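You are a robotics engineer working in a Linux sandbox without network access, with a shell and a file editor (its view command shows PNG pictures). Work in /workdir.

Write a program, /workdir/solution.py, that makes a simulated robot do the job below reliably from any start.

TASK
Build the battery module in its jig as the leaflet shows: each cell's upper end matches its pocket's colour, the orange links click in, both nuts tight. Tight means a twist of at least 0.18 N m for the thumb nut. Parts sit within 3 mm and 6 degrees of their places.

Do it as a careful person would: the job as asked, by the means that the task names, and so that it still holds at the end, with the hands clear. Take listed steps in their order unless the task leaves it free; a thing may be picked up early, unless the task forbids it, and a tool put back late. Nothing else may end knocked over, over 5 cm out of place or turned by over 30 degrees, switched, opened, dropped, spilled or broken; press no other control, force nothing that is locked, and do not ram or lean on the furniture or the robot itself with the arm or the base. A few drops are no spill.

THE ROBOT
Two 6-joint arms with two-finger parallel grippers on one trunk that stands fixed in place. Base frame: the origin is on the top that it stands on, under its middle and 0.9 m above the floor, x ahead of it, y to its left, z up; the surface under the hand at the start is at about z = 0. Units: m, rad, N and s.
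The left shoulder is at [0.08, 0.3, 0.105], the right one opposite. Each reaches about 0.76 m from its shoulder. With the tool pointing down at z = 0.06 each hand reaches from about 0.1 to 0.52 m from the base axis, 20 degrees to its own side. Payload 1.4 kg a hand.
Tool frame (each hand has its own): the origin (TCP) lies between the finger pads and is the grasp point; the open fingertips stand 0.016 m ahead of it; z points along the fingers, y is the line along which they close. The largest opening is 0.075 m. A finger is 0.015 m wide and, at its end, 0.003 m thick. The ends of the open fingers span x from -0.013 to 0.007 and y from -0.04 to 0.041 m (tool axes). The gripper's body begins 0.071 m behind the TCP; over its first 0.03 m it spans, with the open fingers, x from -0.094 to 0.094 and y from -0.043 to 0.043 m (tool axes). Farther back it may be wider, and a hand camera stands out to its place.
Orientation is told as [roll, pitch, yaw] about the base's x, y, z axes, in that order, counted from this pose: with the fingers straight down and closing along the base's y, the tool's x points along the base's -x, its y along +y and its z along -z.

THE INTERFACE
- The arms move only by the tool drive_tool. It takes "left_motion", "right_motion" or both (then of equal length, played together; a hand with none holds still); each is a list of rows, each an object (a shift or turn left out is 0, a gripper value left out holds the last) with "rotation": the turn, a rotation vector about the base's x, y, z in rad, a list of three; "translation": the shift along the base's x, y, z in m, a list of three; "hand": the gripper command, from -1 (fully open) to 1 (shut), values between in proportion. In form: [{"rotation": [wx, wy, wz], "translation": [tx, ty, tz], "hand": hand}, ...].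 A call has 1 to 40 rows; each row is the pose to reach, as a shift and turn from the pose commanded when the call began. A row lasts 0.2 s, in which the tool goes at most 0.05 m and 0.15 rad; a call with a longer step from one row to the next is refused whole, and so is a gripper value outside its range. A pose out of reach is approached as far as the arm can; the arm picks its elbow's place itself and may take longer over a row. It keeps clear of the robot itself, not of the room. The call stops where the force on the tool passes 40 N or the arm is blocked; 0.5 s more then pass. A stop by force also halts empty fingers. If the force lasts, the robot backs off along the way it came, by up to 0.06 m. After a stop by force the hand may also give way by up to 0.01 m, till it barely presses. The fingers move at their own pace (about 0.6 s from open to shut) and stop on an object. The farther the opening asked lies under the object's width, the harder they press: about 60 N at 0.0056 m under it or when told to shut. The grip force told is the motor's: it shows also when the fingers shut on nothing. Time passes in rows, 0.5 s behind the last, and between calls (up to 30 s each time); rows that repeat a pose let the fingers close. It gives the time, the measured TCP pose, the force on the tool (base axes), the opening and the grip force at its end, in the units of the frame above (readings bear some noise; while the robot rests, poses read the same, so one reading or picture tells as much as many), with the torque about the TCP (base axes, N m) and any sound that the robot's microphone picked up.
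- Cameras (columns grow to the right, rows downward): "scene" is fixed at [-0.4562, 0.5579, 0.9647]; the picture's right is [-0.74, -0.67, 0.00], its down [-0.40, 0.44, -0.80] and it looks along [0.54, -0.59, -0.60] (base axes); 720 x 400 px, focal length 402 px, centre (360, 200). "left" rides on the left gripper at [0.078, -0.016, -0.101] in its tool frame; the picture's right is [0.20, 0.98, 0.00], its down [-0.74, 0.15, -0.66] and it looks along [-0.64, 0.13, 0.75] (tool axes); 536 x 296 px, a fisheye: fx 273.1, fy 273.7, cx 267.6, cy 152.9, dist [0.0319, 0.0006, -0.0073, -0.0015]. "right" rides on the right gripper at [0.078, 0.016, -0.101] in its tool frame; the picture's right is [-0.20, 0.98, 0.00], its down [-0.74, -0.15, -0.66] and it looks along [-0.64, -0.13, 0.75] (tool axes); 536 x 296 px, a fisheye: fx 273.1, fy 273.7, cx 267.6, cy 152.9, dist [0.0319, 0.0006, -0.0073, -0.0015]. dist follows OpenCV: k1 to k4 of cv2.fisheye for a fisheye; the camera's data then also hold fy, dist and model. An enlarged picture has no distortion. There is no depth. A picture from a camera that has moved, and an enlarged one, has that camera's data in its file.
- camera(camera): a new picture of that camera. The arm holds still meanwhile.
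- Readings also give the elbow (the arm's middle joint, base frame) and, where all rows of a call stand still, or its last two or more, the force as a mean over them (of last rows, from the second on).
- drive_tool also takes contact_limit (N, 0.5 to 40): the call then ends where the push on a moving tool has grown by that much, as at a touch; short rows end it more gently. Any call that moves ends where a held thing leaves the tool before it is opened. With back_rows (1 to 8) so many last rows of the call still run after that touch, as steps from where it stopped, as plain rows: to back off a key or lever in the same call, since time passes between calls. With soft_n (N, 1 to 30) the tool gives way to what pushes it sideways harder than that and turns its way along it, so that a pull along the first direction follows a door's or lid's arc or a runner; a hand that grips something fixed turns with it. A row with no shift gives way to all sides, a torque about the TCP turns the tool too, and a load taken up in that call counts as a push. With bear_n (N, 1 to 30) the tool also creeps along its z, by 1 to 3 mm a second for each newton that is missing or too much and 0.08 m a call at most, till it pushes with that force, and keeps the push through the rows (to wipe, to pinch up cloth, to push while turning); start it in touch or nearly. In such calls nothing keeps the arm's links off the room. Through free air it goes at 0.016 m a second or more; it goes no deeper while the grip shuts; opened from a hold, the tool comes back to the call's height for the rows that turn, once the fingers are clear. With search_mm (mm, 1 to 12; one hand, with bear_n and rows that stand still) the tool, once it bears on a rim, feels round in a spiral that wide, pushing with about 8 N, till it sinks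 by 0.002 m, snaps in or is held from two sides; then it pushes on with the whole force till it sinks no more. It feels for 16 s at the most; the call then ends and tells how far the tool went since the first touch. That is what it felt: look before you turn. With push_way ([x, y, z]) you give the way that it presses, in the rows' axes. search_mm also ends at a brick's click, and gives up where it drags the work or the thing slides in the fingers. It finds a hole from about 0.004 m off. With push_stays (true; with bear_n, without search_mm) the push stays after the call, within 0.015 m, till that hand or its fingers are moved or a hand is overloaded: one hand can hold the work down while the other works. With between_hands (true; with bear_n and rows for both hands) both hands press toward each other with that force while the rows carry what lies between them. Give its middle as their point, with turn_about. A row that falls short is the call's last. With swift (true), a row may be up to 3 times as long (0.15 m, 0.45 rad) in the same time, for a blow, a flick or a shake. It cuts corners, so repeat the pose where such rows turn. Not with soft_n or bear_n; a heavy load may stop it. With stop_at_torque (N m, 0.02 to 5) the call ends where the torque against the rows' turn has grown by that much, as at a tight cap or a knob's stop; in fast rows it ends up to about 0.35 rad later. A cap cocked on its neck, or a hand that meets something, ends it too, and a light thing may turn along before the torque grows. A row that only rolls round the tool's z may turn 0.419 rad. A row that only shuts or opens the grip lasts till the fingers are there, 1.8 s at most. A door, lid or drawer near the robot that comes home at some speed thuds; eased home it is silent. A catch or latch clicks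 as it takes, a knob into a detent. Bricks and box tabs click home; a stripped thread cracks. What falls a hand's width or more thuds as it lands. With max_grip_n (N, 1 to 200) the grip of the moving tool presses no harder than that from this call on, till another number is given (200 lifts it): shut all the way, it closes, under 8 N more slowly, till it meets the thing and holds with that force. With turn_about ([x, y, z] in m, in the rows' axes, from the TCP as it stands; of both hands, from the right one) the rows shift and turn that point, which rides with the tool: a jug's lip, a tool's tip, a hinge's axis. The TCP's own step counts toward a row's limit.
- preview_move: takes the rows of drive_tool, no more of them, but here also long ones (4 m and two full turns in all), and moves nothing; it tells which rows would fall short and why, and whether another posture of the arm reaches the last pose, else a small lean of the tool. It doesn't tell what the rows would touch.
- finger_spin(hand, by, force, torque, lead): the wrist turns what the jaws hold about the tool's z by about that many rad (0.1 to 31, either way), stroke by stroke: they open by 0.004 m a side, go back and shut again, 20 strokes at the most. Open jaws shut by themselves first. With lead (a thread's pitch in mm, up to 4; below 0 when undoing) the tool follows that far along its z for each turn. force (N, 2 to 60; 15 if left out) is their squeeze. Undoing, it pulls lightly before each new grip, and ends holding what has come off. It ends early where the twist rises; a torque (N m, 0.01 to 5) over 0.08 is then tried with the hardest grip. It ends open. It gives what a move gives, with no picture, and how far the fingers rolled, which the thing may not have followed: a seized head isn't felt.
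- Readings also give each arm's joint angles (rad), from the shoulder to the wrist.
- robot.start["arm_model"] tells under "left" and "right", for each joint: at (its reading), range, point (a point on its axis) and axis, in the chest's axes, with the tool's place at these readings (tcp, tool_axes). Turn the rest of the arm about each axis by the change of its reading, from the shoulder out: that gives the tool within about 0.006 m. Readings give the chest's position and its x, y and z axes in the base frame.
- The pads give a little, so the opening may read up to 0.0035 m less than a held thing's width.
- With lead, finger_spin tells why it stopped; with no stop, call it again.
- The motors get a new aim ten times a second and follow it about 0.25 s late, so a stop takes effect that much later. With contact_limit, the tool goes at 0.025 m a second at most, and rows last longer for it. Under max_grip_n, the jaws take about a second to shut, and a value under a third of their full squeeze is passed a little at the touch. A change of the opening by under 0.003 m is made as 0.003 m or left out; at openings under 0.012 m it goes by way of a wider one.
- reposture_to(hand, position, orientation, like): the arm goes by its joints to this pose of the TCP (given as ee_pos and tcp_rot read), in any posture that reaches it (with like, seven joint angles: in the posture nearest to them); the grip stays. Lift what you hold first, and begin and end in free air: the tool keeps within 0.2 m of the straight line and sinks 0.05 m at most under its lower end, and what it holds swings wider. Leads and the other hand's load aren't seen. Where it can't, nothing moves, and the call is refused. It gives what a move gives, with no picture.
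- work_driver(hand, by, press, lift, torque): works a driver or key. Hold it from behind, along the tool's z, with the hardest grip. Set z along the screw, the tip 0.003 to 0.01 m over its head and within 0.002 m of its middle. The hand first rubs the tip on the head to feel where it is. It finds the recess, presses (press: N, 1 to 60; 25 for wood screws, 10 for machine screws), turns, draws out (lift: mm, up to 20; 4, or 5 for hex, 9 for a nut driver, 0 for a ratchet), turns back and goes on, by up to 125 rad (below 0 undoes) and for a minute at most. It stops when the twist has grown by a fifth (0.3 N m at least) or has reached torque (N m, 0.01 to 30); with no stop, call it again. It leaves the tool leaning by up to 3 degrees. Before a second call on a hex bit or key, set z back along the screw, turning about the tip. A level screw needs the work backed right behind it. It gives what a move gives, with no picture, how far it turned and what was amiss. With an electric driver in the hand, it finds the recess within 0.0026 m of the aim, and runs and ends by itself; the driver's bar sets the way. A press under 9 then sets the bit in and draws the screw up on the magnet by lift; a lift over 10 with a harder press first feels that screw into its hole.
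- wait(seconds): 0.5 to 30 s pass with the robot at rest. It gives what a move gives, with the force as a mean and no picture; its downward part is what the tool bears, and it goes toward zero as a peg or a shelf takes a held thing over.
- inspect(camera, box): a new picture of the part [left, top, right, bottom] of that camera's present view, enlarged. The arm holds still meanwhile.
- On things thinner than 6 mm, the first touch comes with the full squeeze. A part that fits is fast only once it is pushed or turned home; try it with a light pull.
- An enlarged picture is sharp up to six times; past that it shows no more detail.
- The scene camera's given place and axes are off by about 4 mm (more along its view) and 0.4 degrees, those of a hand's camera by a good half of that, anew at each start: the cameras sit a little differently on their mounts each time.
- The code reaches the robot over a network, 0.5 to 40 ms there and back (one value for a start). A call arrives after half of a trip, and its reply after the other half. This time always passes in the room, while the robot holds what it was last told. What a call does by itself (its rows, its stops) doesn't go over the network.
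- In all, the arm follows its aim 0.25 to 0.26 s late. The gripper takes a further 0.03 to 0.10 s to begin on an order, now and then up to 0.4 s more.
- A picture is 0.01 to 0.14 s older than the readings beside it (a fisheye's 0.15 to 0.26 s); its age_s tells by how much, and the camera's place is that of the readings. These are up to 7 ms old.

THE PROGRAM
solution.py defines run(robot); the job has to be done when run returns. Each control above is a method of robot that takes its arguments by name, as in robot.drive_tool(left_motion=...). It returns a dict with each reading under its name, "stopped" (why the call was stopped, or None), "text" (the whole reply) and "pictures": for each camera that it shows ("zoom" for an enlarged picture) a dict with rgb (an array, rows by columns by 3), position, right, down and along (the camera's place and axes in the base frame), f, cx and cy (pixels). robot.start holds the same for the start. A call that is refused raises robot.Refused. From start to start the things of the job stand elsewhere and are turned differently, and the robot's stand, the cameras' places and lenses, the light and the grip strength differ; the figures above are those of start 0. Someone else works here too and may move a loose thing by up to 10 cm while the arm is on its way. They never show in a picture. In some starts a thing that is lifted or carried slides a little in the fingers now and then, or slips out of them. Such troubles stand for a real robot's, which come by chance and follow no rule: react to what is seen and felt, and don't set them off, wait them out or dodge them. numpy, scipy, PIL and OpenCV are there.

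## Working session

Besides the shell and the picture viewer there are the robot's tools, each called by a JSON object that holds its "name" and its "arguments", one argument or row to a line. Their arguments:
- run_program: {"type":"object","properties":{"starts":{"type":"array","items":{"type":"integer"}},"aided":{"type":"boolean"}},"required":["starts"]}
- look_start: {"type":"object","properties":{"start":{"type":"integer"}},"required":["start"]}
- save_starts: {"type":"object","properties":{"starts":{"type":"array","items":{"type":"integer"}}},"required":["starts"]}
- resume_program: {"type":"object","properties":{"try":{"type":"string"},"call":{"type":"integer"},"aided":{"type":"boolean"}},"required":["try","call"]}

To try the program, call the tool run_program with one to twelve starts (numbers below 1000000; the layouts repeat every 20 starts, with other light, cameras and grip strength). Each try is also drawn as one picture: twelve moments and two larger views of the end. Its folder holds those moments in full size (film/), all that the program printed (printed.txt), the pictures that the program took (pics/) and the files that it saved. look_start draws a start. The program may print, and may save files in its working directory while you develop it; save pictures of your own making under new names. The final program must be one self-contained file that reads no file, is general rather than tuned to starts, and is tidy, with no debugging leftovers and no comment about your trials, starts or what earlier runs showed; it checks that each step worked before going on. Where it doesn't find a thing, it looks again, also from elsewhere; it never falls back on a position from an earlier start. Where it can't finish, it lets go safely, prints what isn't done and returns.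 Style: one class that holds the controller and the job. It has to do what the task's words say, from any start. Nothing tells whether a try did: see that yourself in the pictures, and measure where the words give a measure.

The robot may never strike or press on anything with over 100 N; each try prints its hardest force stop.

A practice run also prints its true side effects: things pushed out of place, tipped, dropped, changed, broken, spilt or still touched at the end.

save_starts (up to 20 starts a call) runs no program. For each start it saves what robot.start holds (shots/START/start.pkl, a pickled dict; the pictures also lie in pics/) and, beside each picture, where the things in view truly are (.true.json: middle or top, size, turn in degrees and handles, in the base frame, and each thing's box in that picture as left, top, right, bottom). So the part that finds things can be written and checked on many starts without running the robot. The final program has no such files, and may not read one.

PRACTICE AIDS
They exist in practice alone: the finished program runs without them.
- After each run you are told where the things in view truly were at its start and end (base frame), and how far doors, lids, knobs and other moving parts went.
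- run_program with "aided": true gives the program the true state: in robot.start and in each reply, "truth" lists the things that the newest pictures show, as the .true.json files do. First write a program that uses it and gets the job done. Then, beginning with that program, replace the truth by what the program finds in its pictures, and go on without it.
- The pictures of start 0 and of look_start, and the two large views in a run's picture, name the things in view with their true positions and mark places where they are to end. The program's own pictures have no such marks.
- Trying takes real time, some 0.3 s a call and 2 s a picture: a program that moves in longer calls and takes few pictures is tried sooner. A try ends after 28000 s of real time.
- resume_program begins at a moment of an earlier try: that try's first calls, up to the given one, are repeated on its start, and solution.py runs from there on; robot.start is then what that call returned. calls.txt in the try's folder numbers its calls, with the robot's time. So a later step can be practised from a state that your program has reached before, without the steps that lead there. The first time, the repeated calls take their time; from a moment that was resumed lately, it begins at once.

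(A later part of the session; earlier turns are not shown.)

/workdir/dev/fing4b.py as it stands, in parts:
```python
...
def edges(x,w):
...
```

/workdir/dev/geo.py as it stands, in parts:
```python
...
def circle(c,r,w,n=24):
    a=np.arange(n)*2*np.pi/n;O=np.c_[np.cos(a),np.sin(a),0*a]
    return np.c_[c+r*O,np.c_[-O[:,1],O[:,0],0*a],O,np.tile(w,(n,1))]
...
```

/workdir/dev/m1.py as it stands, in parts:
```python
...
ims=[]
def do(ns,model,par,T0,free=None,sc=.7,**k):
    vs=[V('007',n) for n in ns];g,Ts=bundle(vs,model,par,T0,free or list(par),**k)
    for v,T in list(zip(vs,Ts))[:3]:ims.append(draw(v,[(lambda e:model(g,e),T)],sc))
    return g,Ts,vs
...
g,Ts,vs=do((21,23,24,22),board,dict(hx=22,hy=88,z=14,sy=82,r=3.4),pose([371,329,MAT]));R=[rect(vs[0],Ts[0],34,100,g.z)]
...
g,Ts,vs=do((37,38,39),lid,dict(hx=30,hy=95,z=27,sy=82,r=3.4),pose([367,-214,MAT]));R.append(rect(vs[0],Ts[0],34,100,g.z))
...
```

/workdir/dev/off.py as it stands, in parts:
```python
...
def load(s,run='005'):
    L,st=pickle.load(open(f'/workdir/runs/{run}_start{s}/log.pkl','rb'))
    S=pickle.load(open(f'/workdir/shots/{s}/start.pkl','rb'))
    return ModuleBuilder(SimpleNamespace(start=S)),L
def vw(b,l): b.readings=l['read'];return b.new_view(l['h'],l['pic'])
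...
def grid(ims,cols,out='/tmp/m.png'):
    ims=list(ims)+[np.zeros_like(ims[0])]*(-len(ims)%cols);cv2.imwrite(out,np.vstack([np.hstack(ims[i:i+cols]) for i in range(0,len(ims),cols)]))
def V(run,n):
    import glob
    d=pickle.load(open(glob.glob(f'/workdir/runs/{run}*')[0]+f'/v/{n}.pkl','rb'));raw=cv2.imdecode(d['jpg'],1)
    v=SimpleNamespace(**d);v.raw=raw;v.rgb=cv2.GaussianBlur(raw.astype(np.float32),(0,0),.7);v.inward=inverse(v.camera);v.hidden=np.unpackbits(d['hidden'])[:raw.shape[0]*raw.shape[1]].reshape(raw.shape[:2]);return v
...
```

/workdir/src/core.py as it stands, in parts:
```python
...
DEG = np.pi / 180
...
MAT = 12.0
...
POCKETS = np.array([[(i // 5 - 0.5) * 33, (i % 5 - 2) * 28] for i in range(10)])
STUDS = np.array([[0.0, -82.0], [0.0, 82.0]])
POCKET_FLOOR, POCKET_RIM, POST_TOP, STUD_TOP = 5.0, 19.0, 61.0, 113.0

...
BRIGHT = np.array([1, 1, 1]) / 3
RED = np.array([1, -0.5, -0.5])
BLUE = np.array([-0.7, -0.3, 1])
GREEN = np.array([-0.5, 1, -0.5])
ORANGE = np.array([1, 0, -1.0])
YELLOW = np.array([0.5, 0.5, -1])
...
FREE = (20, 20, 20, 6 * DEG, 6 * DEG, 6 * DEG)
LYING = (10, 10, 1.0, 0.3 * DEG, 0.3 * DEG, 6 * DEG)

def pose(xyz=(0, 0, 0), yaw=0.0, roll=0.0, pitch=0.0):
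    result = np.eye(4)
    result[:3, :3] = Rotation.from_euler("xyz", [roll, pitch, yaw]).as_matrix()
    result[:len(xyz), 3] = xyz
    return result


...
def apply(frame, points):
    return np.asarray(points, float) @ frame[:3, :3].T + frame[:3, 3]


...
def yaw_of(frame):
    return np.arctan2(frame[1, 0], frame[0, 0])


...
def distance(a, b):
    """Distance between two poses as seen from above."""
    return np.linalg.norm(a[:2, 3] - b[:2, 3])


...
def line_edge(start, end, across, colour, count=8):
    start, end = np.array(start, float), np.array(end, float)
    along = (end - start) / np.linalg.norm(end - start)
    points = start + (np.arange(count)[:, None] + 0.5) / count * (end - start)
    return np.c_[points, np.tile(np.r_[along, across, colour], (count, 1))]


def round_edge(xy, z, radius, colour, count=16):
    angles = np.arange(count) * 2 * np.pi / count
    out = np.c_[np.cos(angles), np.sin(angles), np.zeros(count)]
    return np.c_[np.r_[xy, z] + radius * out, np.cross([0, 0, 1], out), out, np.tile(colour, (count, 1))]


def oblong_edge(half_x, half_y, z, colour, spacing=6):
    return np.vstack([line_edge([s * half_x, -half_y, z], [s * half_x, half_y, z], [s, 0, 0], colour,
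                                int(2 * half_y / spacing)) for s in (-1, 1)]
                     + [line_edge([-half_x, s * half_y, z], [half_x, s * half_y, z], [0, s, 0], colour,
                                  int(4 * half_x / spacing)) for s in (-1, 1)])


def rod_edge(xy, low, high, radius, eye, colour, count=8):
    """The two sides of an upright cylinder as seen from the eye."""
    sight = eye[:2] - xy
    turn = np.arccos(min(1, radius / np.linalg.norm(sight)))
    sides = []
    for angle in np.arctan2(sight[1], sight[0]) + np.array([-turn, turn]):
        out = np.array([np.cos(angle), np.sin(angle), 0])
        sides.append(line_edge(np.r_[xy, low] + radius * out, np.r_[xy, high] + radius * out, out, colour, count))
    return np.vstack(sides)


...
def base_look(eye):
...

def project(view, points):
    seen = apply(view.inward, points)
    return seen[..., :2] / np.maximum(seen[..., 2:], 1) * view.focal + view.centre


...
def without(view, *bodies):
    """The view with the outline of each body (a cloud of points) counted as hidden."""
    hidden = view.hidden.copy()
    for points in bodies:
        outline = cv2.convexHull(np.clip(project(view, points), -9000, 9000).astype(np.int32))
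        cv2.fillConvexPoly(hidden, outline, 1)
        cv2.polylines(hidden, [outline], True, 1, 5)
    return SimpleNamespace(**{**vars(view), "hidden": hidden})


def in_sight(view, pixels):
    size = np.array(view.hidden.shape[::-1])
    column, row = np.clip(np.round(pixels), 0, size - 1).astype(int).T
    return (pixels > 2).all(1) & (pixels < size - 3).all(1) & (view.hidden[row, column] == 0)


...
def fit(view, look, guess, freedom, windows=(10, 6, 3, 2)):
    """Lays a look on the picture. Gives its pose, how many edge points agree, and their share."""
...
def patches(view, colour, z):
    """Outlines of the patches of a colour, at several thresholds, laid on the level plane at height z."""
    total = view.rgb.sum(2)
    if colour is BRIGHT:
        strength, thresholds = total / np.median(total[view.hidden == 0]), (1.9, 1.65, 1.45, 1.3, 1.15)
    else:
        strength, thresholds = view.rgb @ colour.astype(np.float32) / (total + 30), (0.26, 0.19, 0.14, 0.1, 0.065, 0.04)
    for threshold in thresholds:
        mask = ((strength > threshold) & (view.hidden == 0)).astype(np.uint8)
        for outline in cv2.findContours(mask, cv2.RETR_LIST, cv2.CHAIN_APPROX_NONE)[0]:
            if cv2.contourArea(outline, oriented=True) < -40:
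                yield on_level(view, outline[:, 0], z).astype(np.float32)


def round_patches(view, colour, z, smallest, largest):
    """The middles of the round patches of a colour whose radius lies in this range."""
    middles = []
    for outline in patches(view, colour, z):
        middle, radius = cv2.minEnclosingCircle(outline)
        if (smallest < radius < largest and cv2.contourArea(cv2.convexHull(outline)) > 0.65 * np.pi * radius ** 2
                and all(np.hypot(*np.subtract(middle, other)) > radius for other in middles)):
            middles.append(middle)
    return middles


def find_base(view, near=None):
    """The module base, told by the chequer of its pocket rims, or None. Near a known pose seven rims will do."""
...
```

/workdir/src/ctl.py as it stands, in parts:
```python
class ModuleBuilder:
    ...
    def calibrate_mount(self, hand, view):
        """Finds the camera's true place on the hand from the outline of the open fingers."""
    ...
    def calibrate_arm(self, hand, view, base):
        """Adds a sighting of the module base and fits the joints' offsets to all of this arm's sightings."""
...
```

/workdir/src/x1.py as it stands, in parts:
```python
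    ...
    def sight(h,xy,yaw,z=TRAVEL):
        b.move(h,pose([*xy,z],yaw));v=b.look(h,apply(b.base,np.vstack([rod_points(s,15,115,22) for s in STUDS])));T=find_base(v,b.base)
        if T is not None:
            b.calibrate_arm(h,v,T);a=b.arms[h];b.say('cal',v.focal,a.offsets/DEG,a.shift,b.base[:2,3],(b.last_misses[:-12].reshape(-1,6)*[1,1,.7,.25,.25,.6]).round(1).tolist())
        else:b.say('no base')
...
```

View /tmp/m.png

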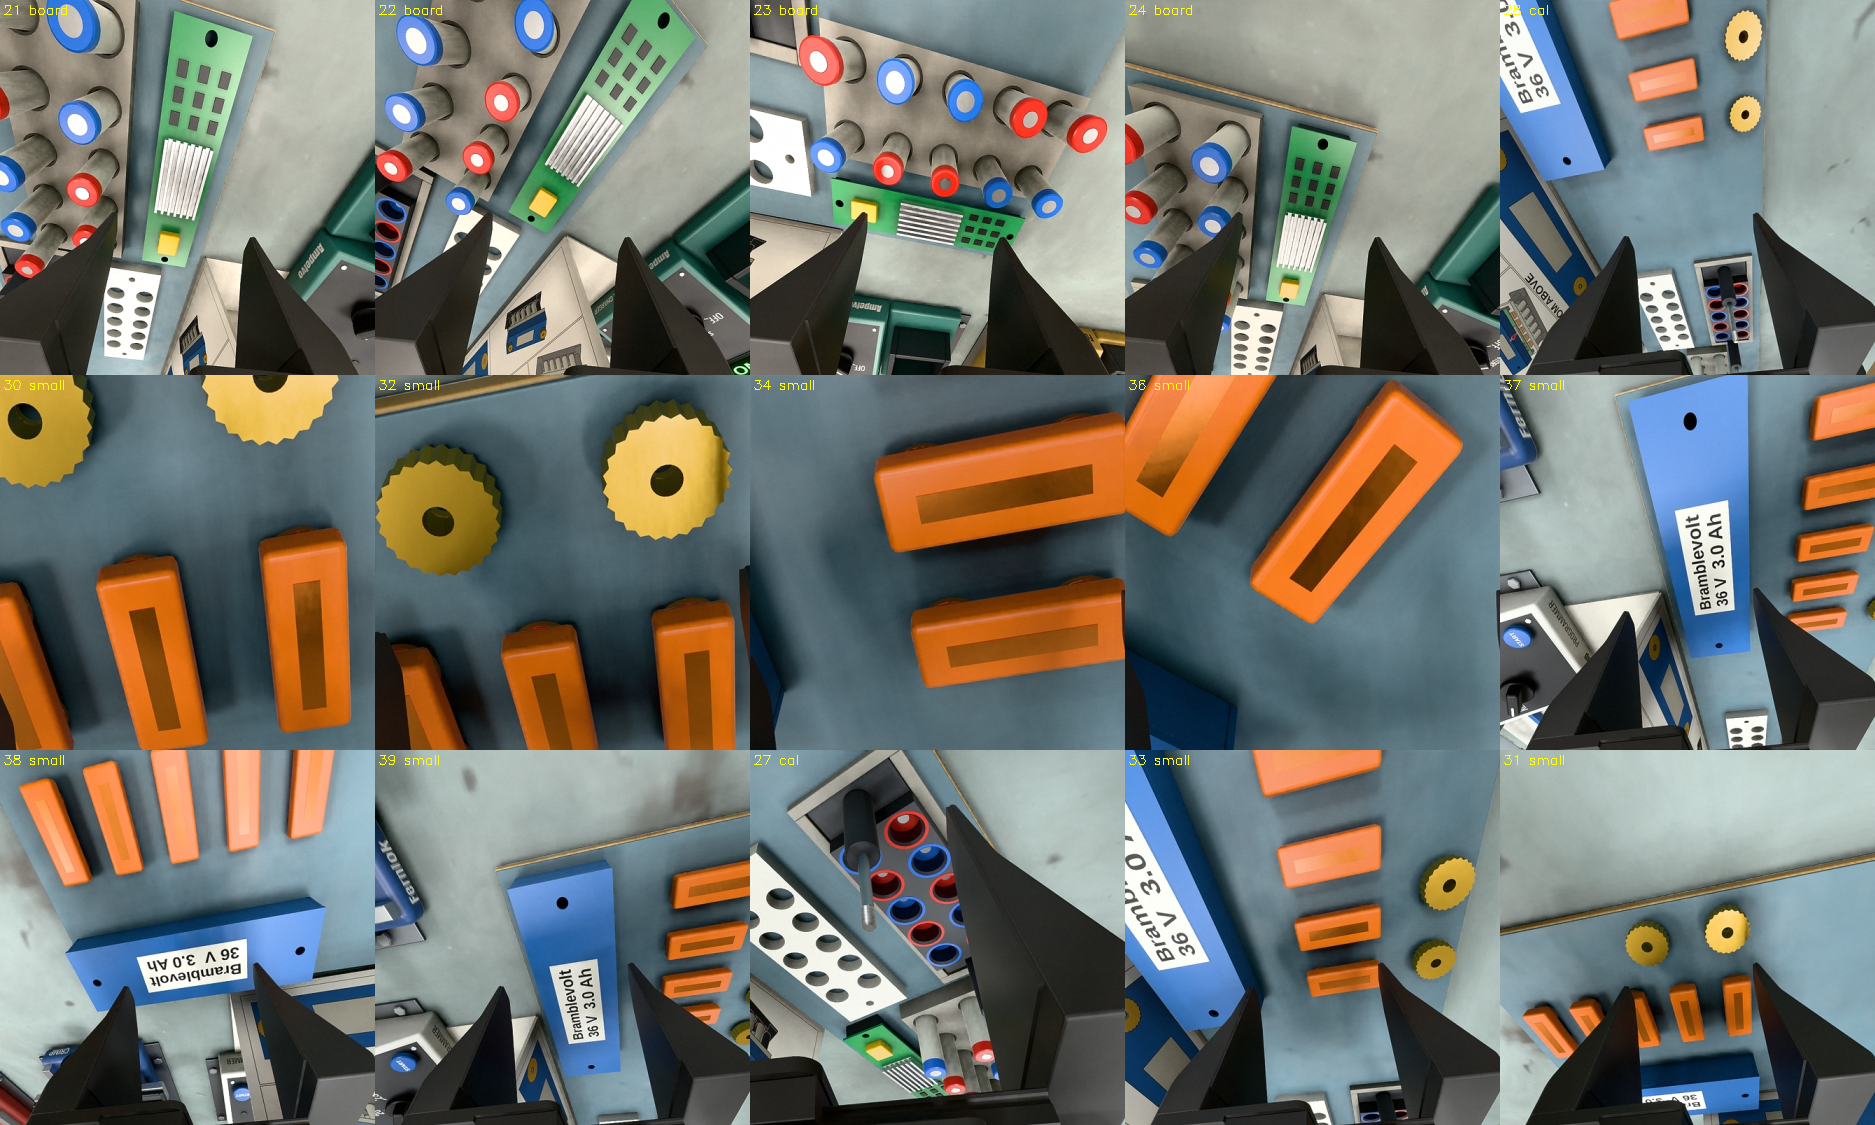

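```bash
cd /workdir/dev; echo "import os; os.system('rm -f /tmp/m.png')" >> off.py; python3 - <<'E'
s=open('../src/core.py').read()
a=s.index('def oblong_edge');b=s.index('def rod_edge')
s=s[:a]+'''def oblong_edge(half_x, half_y, z, colour, counts=(16, 30)):
    return np.vstack([line_edge([-half_x, s * half_y, z], [half_x, s * half_y, z], [0, s, 0], colour, counts[0])
                      for s in (-1, 1)]
                     + [line_edge([s * half_x, -half_y, z], [s * half_x, half_y, z], [s, 0, 0], colour, counts[1])
                        for s in (-1, 1)])


'''+s[b:]
open('../src/core.py','w').write(s)
E
sed -i 's/-RED,3)/-RED,(12,4))/' m1.py; python3 m1.py 2>&1 | tail -20
```

```text
{'hx': 22.27, 'hy': 88.68, 'z': 11.58, 'sy': 82.53, 'r': 3.46} pos [371.72 331.01] med 0.09
{'hx': 30.02, 'hy': 95.4, 'z': 24.73, 'sy': 82.36, 'r': 3.31} pos [ 365.58 -214.09] med 0.11
[[ 208.07 -134.18]
 [ 207.24 -182.98]]
{'z': 13.13, 'r': 3.27, 'R': 12.52} pos [ 207.25 -134.57] med 0.15
[[ 266.66 -131.36]]
{'sx': 17.89, 'sy': 3.01, 'z': 13.63} pos [ 268.6  -131.77] med 0.08
```

View /tmp/m.png

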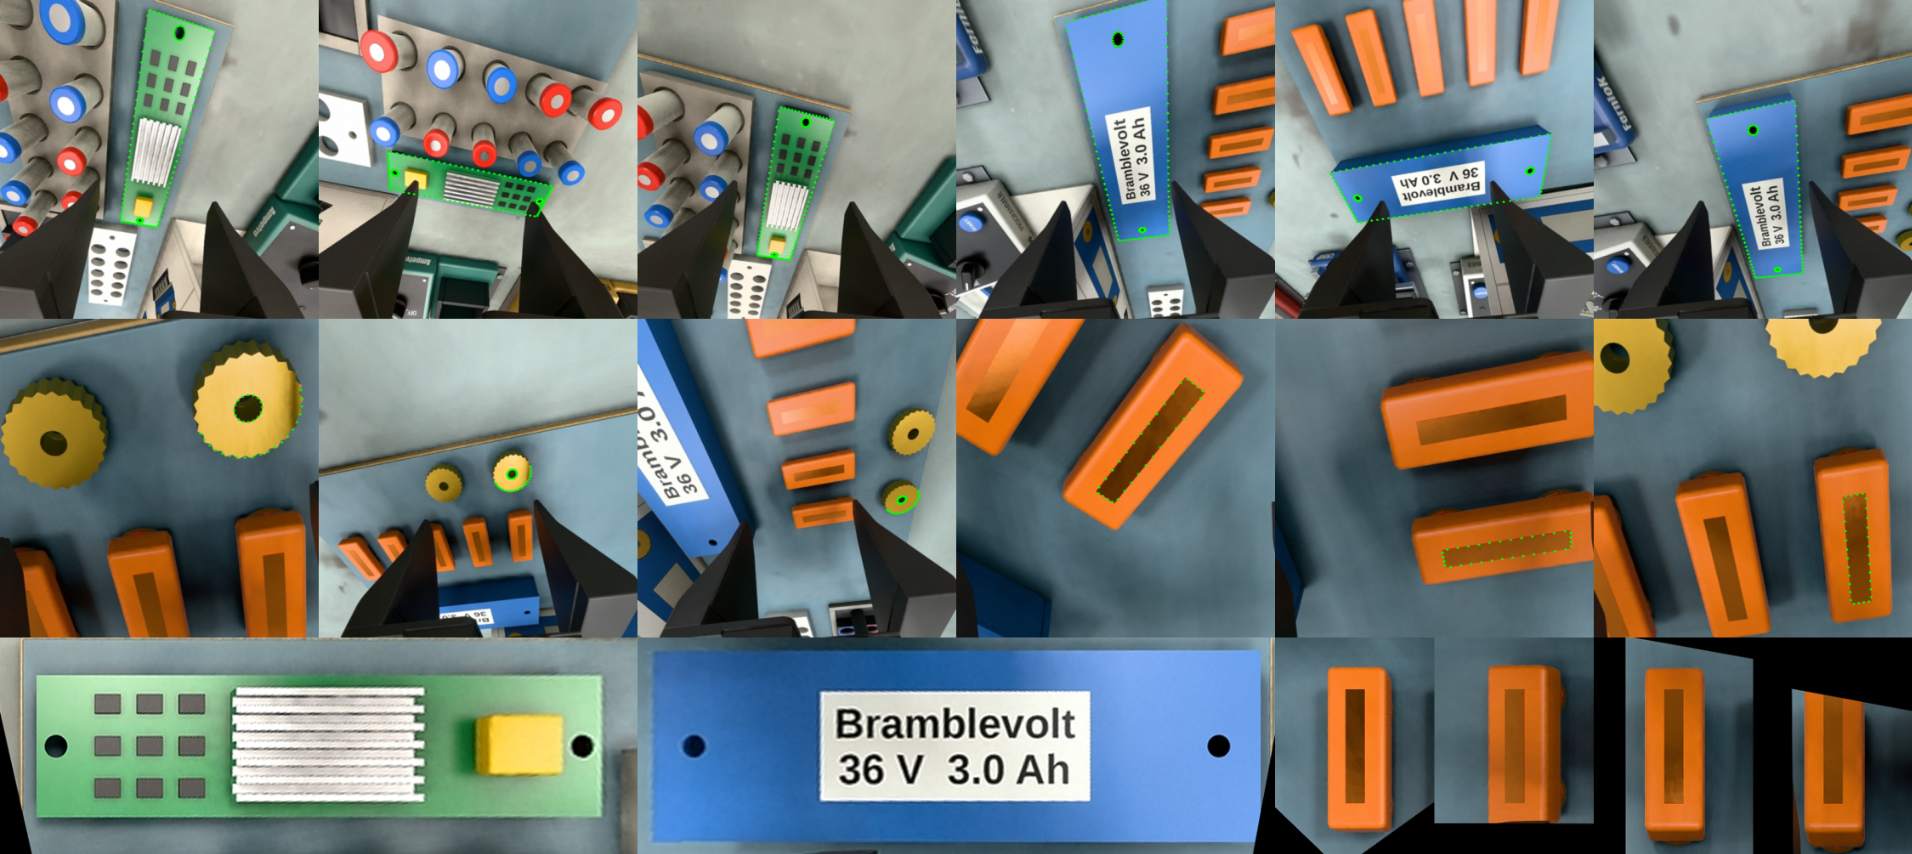

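```bash
cd /workdir/dev; python3 - <<'E'
s=open('../src/core.py').read()
b=s.index('def rod_edge')
s=s[:b]+'''def facing(edges, eye):
    """Which of these edge points have their outer side toward the eye."""
    return ((eye - edges[:, :3]) * edges[:, 6:9]).sum(1) > 0


def outline(top, bottom, eye):
    """An upright body's outline: its top edge on the far side and its bottom edge on the near side."""
    return np.where(facing(top, eye)[:, None], bottom, top)


'''+s[b:]
s=s.replace("outline = cv2.convexHull","hull = cv2.convexHull").replace("(hidden, outline, 1)","(hidden, hull, 1)").replace("[outline], True","[hull], True")
s=s.replace("for outline in cv2","for contour in cv2").replace("contourArea(outline,","contourArea(contour,").replace("outline[:, 0]","contour[:, 0]").replace("for outline in patches","for patch in patches").replace("minEnclosingCircle(outline)","minEnclosingCircle(patch)").replace("convexHull(outline)","convexHull(patch)")
open('../src/core.py','w').write(s)
E
cat > m2.py <<'E'
exec(open('m1.py').read().split('def board')[0])
def cell(c):
    return lambda g,eye:np.vstack([round_edge([0,0],g.z,g.r,-c),outline(round_edge([0,0],g.z-.3,g.R,c,24),round_edge([0,0],g.zb,g.Rb,c,24),eye)])
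do((21,22,23,24),cell(BLUE),dict(z=65,r=4.3,R=8.8,zb=58,Rb=9),pose([313.5,367,MAT]))
do((21,22,23),cell(RED),dict(z=65,r=4.3,R=8.8,zb=58,Rb=9),pose([313.5,331,MAT]))
def link(g,eye):
    return np.vstack([oblong_edge(18,3,g.z,-RED,(12,4)),outline(oblong_edge(g.hx,g.hy,g.z-.5,ORANGE,(16,6)),oblong_edge(g.hx,g.hy,g.zb,ORANGE,(16,6)),eye)])
do((36,34,30,32),link,dict(z=13.5,hx=25,hy=9,zb=5),pose([268.6,-131.8,MAT]))
def nut(g,eye):return np.vstack([round_edge([0,0],g.z,g.r,-YELLOW),outline(round_edge([0,0],g.z,g.R,YELLOW,50),round_edge([0,0],g.zb,g.R,YELLOW,50),eye)])
do((32,31,33,29,30),nut,dict(z=13,r=3.2,R=12.5,zb=1),pose([207.3,-134.5,MAT]))
arms,B,_=pickle.load(open('../runs/007_start2/state.pkl','rb'))
def stud(g,eye):return np.vstack([base_look(eye)[:320],rod_edge(np.array([0,-g.y]),g.z-13,g.z-3,g.r,eye,-BRIGHT),round_edge([0,-g.y],g.z,g.rt,-BRIGHT),round_edge([0,-g.y],g.zp,g.rp,BRIGHT,24)])
vs=[V('007',n) for n in(16,15,17,13,12)]
for v in vs[:3]:
    im=v.raw[...,::-1].copy()
    for z,r in((61,9),(99,3),(113,1.9),(111.5,3)):
        T=fit(v,base_look,B,LYING).pose
        for u in project(v,apply(T,round_edge(STUDS[0],z,r,RED,20)[:,:3])):cv2.circle(im,tuple(np.round(u*16).astype(int)),12,(0,255,0),-1,cv2.LINE_AA,4)
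    ims.append(cv2.resize(im,None,fx=.7,fy=.7))
grid(ims,5)
E
python3 m2.py 2>&1 | tail
```

```text
{'z': 63.64, 'r': 4.61, 'R': 8.99, 'zb': 54.86, 'Rb': 8.93} pos [314.03 367.92] med 0.1
{'z': 62.33, 'r': 3.89, 'R': 9.08, 'zb': 53.5, 'Rb': 8.97} pos [313.64 331.6 ] med 0.08
{'z': 13.55, 'hx': 25.01, 'hy': 9.02, 'zb': 4.15} pos [ 268.53 -131.73] med 0.1
{'z': 13.17, 'r': 3.29, 'R': 12.75, 'zb': 4.34} pos [ 207.21 -134.57] med 0.18
```

View /tmp/m.png

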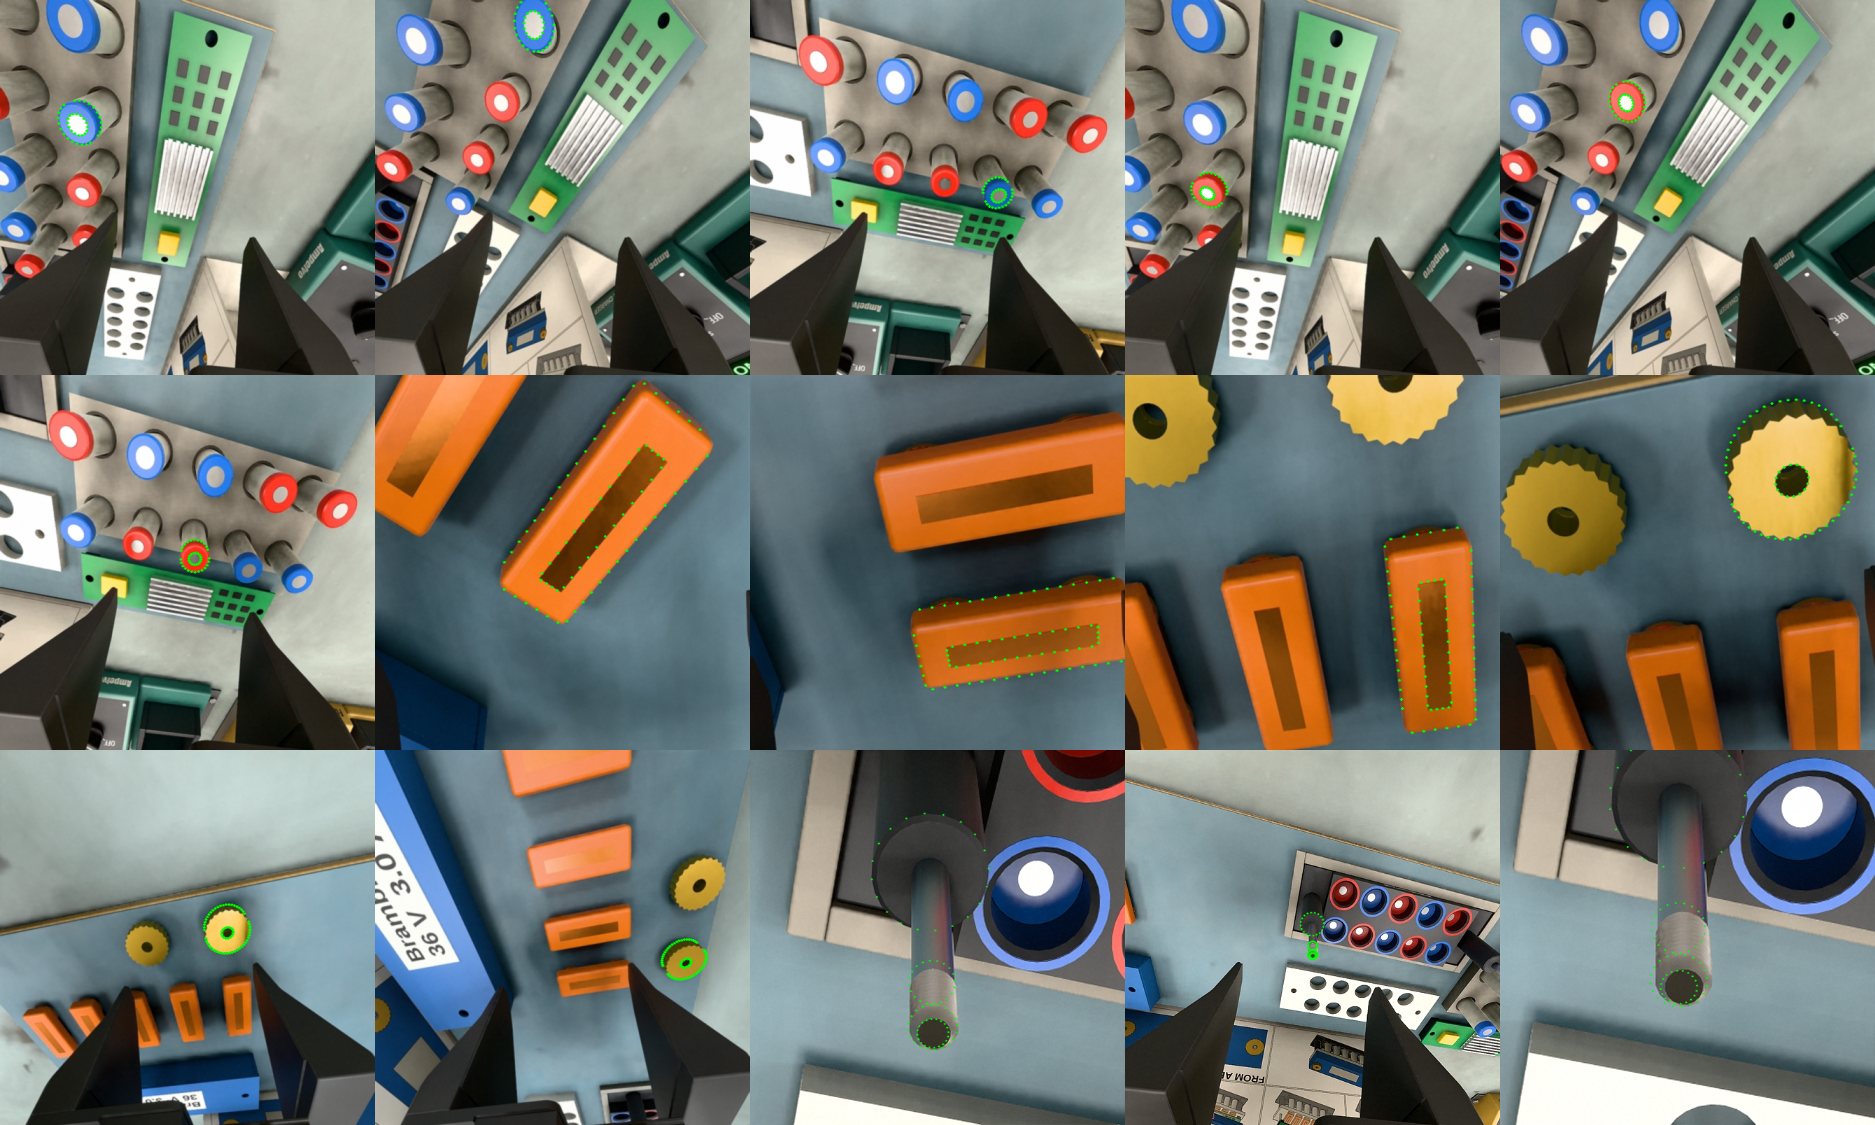

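```bash
cd /workdir/src; python3 - <<'E'
s=open('core.py').read()
b=s.index('def project(')
s=s[:b]+'''def cell_look(upper, lower=None):
    """A cell's upper cap and, if that colour is given, its lower cap as well."""
    def look(eye):
        edges = [round_edge([0, 0], CELL, 3.8 if upper is RED else 4.5, -upper),
                 outline(round_edge([0, 0], CELL - 0.3, 9, upper, 32), round_edge([0, 0], CELL - 8.8, 9, upper, 32), eye)]
        if lower is not None:
            foot, collar = round_edge([0, 0], 0.3, 9, lower, 32), round_edge([0, 0], 8.8, 9, lower, 32)
            near = facing(foot, eye)
            collar[:, 6:9] = [0, 0, 1]
            edges += [foot[near], collar[near], rod_edge(np.zeros(2), 1, 8, 9, eye, lower, 4)]
        return np.vstack(edges)
    return look


def holder_look(eye):
    return np.vstack([oblong_edge(30, 95, 12, BRIGHT)] + [round_edge(xy, 12, 9.8, -BRIGHT) for xy in POCKETS]
                     + [round_edge(xy, 12, 3.4, -BRIGHT, 12) for xy in STUDS])


def link_look(eye):
    return np.vstack([oblong_edge(18, 3, 13, -RED, (8, 2)),
                      outline(oblong_edge(25, 9, 12.5, ORANGE, (20, 10)), oblong_edge(25, 9, 3.7, ORANGE, (20, 10)), eye)])


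def board_look(eye):
    return np.vstack([oblong_edge(22, 88, 13, GREEN)] + [round_edge(xy, 13, 3.4, -GREEN) for xy in STUDS])


def lid_look(eye):
    return np.vstack([outline(oblong_edge(30, 95, 26.5, BLUE), oblong_edge(30, 95, 0, BLUE), eye),
                      oblong_edge(17.2, 42, 26.5, BRIGHT, (8, 14))] + [round_edge(xy, 26.5, 3.4, -BRIGHT) for xy in STUDS])


def nut_look(eye):
    return np.vstack([round_edge([0, 0], 13, 3.25, -YELLOW, 32),
                      outline(round_edge([0, 0], 13, 12.7, YELLOW, 36), round_edge([0, 0], 4.2, 12.7, YELLOW, 36), eye)])


def kind(name, look, colour, size, face, span, grip, held_look=None):
    """A kind of part. Its coloured face lies at height face; it is span wide where the TCP takes it, at height grip."""
    return SimpleNamespace(name=name, look=look, held_look=held_look or look, colour=colour, size=np.array(size),
                           round=size[0] == size[1], face=face, span=span, grip=grip)


RED_CELL = kind("red cell", cell_look(RED), RED, (18, 18, CELL), CELL - 2, 18, CELL - 4, cell_look(RED, BLUE))
BLUE_CELL = kind("blue cell", cell_look(BLUE), BLUE, (18, 18, CELL), CELL - 2, 18, CELL - 4, cell_look(BLUE, RED))
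HOLDER = kind("upper holder", holder_look, BRIGHT, (60, 190, 12), 12, 60, 18)
LINK = kind("link", link_look, ORANGE, (50, 18, 13), 9, 50, 21.5)
BOARD = kind("protection board", board_look, GREEN, (44, 176, 22), 13, 36, 30.5)
LID = kind("lid", lid_look, BLUE, (60, 190, 26.5), 20, 60, 20)
NUT = kind("thumb nut", nut_look, YELLOW, (26, 26, 13), 10, 25, 19)
KIT = [(RED_CELL, 5), (BLUE_CELL, 5), (HOLDER, 1), (LINK, 5), (BOARD, 1), (LID, 1), (NUT, 2)]


def rim_of(kind, placed):
    """Points round a part's top and bottom."""
    half_x, half_y, height = kind.size * [0.5, 0.5, 1]
    return apply(placed, np.vstack([(round_edge([0, 0], z, half_x, BRIGHT) if kind.round else
                                     oblong_edge(half_x, half_y, z, BRIGHT))[:, :3] for z in (height, 0)]))


'''+s[b:]
s=s.replace("POCKET_FLOOR, POCKET_RIM","CELL = 65.0\nPOCKET_FLOOR, POCKET_RIM")
s=s.replace("LYING = (10, 10, 1.0,","LYING = (10, 10, 1.5,")
s+='''

def find_parts(view, kind):
    """The poses of the parts of a kind that lie or stand on the mat."""
    guesses, level = [], MAT + kind.face
    if kind.round:
        radius = kind.size[0] / 2
        guesses = [pose([*xy, MAT]) for xy in round_patches(view, kind.colour, level, 0.85 * radius, 1.2 * radius + 3)]
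    else:
        wanted = np.sort(kind.size[:2])
        for patch in patches(view, kind.colour, level):
            middle, sides, angle = cv2.minAreaRect(patch)
            guess = pose([*middle, MAT], (angle + 90 * ((sides[0] > sides[1]) != (kind.size[0] > kind.size[1]))) * DEG)
            if ((np.sort(sides) > 0.9 * wanted - 2).all() and (np.sort(sides) < 1.08 * wanted + 1.2 * kind.size[2]).all()
                    and all(distance(guess, other) > 4 for other in guesses)):
                guesses.append(guess)
    found = []
    for result in sorted((fit(view, kind.look, guess, LYING, (14, 9, 5, 3, 2)) for guess in guesses),
                         key=lambda result: -result.share):
        if (result.share > 0.55 and result.count > 24 and abs(result.pose[2, 3] - MAT) < 7
                and all(distance(result.pose, other) > 12 for other in found)):
            found.append(result.pose)
    return [oriented(view, kind, placed) for placed in found]


def colour_at(view, points, colour):
    """How strongly a colour shows at those of these points that are in sight."""
    pixels = project(view, points)
    column, row = np.round(pixels[in_sight(view, pixels)]).astype(int).T
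    rgb = view.rgb[row, column]
    return rgb @ colour / (rgb.sum(1) + 30)


def oriented(view, kind, placed):
    """Of a part's two like poses the one with its x ahead; for the board, with its connector toward its -y."""
    flip = np.cos(yaw_of(placed)) < 0
    if kind is BOARD:
        ends = [colour_at(view, apply(placed, round_edge([0, y], 19, 4, RED)[:, :3]), ORANGE).sum() for y in (-62, 62)]
        flip = ends[1] > ends[0]
    return placed @ pose(yaw=np.pi * flip)
'''
open('core.py','w').write(s)
E
cd ../dev; cat > t3.py <<'E'
exec(open('off.py').read())
TR={'red cell':[(284,257),(284,365),(284,401),(328,293),(328,329)],'blue cell':[(284,293),(284,329),(328,257),(328,365),(328,401)],'upper holder':[(356,127)],'link':[(286,-132-38*i) for i in range(5)],'protection board':[(386,329)],'lid':[(382,-214)],'thumb nut':[(225,-134),(225,-183)]}
for s in (1,2,3,4,5,6,7,9,10,12):
    b,L=load(s);b.calibrate_mount('left',vw(b,L[0]));b.calibrate_mount('right',vw(b,L[5]))
    for k in (14,13,15,16,17):
        v=vw(b,L[k]);T=find_base(v,b.base)
        if T is not None:b.calibrate_arm('left',v,T)
    # right: level from the lid
    sh=b.base[:2,3]-[256,127];line=[];t=time.time()
    for k in (10,11,12,13,14,16,23,26,30):
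        v=vw(b,L[k]);o=''
        for kd,n in KIT:
            F=find_parts(v,kd);d=[np.linalg.norm(np.array(TR[kd.name])+sh-T[:2,3],axis=1).min() for T in F]
            o+=str(sum(x<9 for x in d))+''.join(f'!{kd.name[0]}({T[0,3]:.0f},{T[1,3]:.0f})' for T,x in zip(F,d) if x>=9)
        line.append(o)
    print(s,' '.join(line),round(time.time()-t,1))
E
python3 t3.py
```

```text
1 5300000 3500000 3400100 4510000 3100000 1110000 0011000 3100000 5300000 3.0
2 5300000 4400000!t(289,451) 4500100 4510000 1300000 3210100!t(223,128) 0011000 3210000 4300000 2.8
3 5300000 4400000 4400100 3510000 1300000 2110100 0010000 3110000 4300000 2.6
4 5300000 4400000 4500100 5510000 2300000!t(350,342) 3210100 0011000 3210000 5300000 2.7
5 4300000 1200000 3400100 3410000 2100000!t(380,379) 0110000 0010000 3110000 4300000 2.7
6 5300000 1000000 3400100 3510000 3300000 2110000 0010000 2110000 4300000 2.6
7 5300000 4400000 4500100 4510000 2100000 2110100 0010000 3110000!t(247,229) 4300000 2.6
9 5300000 4400000 3400100 4510000 2300000 2110100 0010000 3110000 4300000 2.3
10 5300000 4400000 4400100 3510000 2300000 2110000 0010000 3110000 4300000 2.7
12 5300000 4400000 4400100 3510000 2300000 2110100 0011000 3110000!t(247,229) 4300000 2.6
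```

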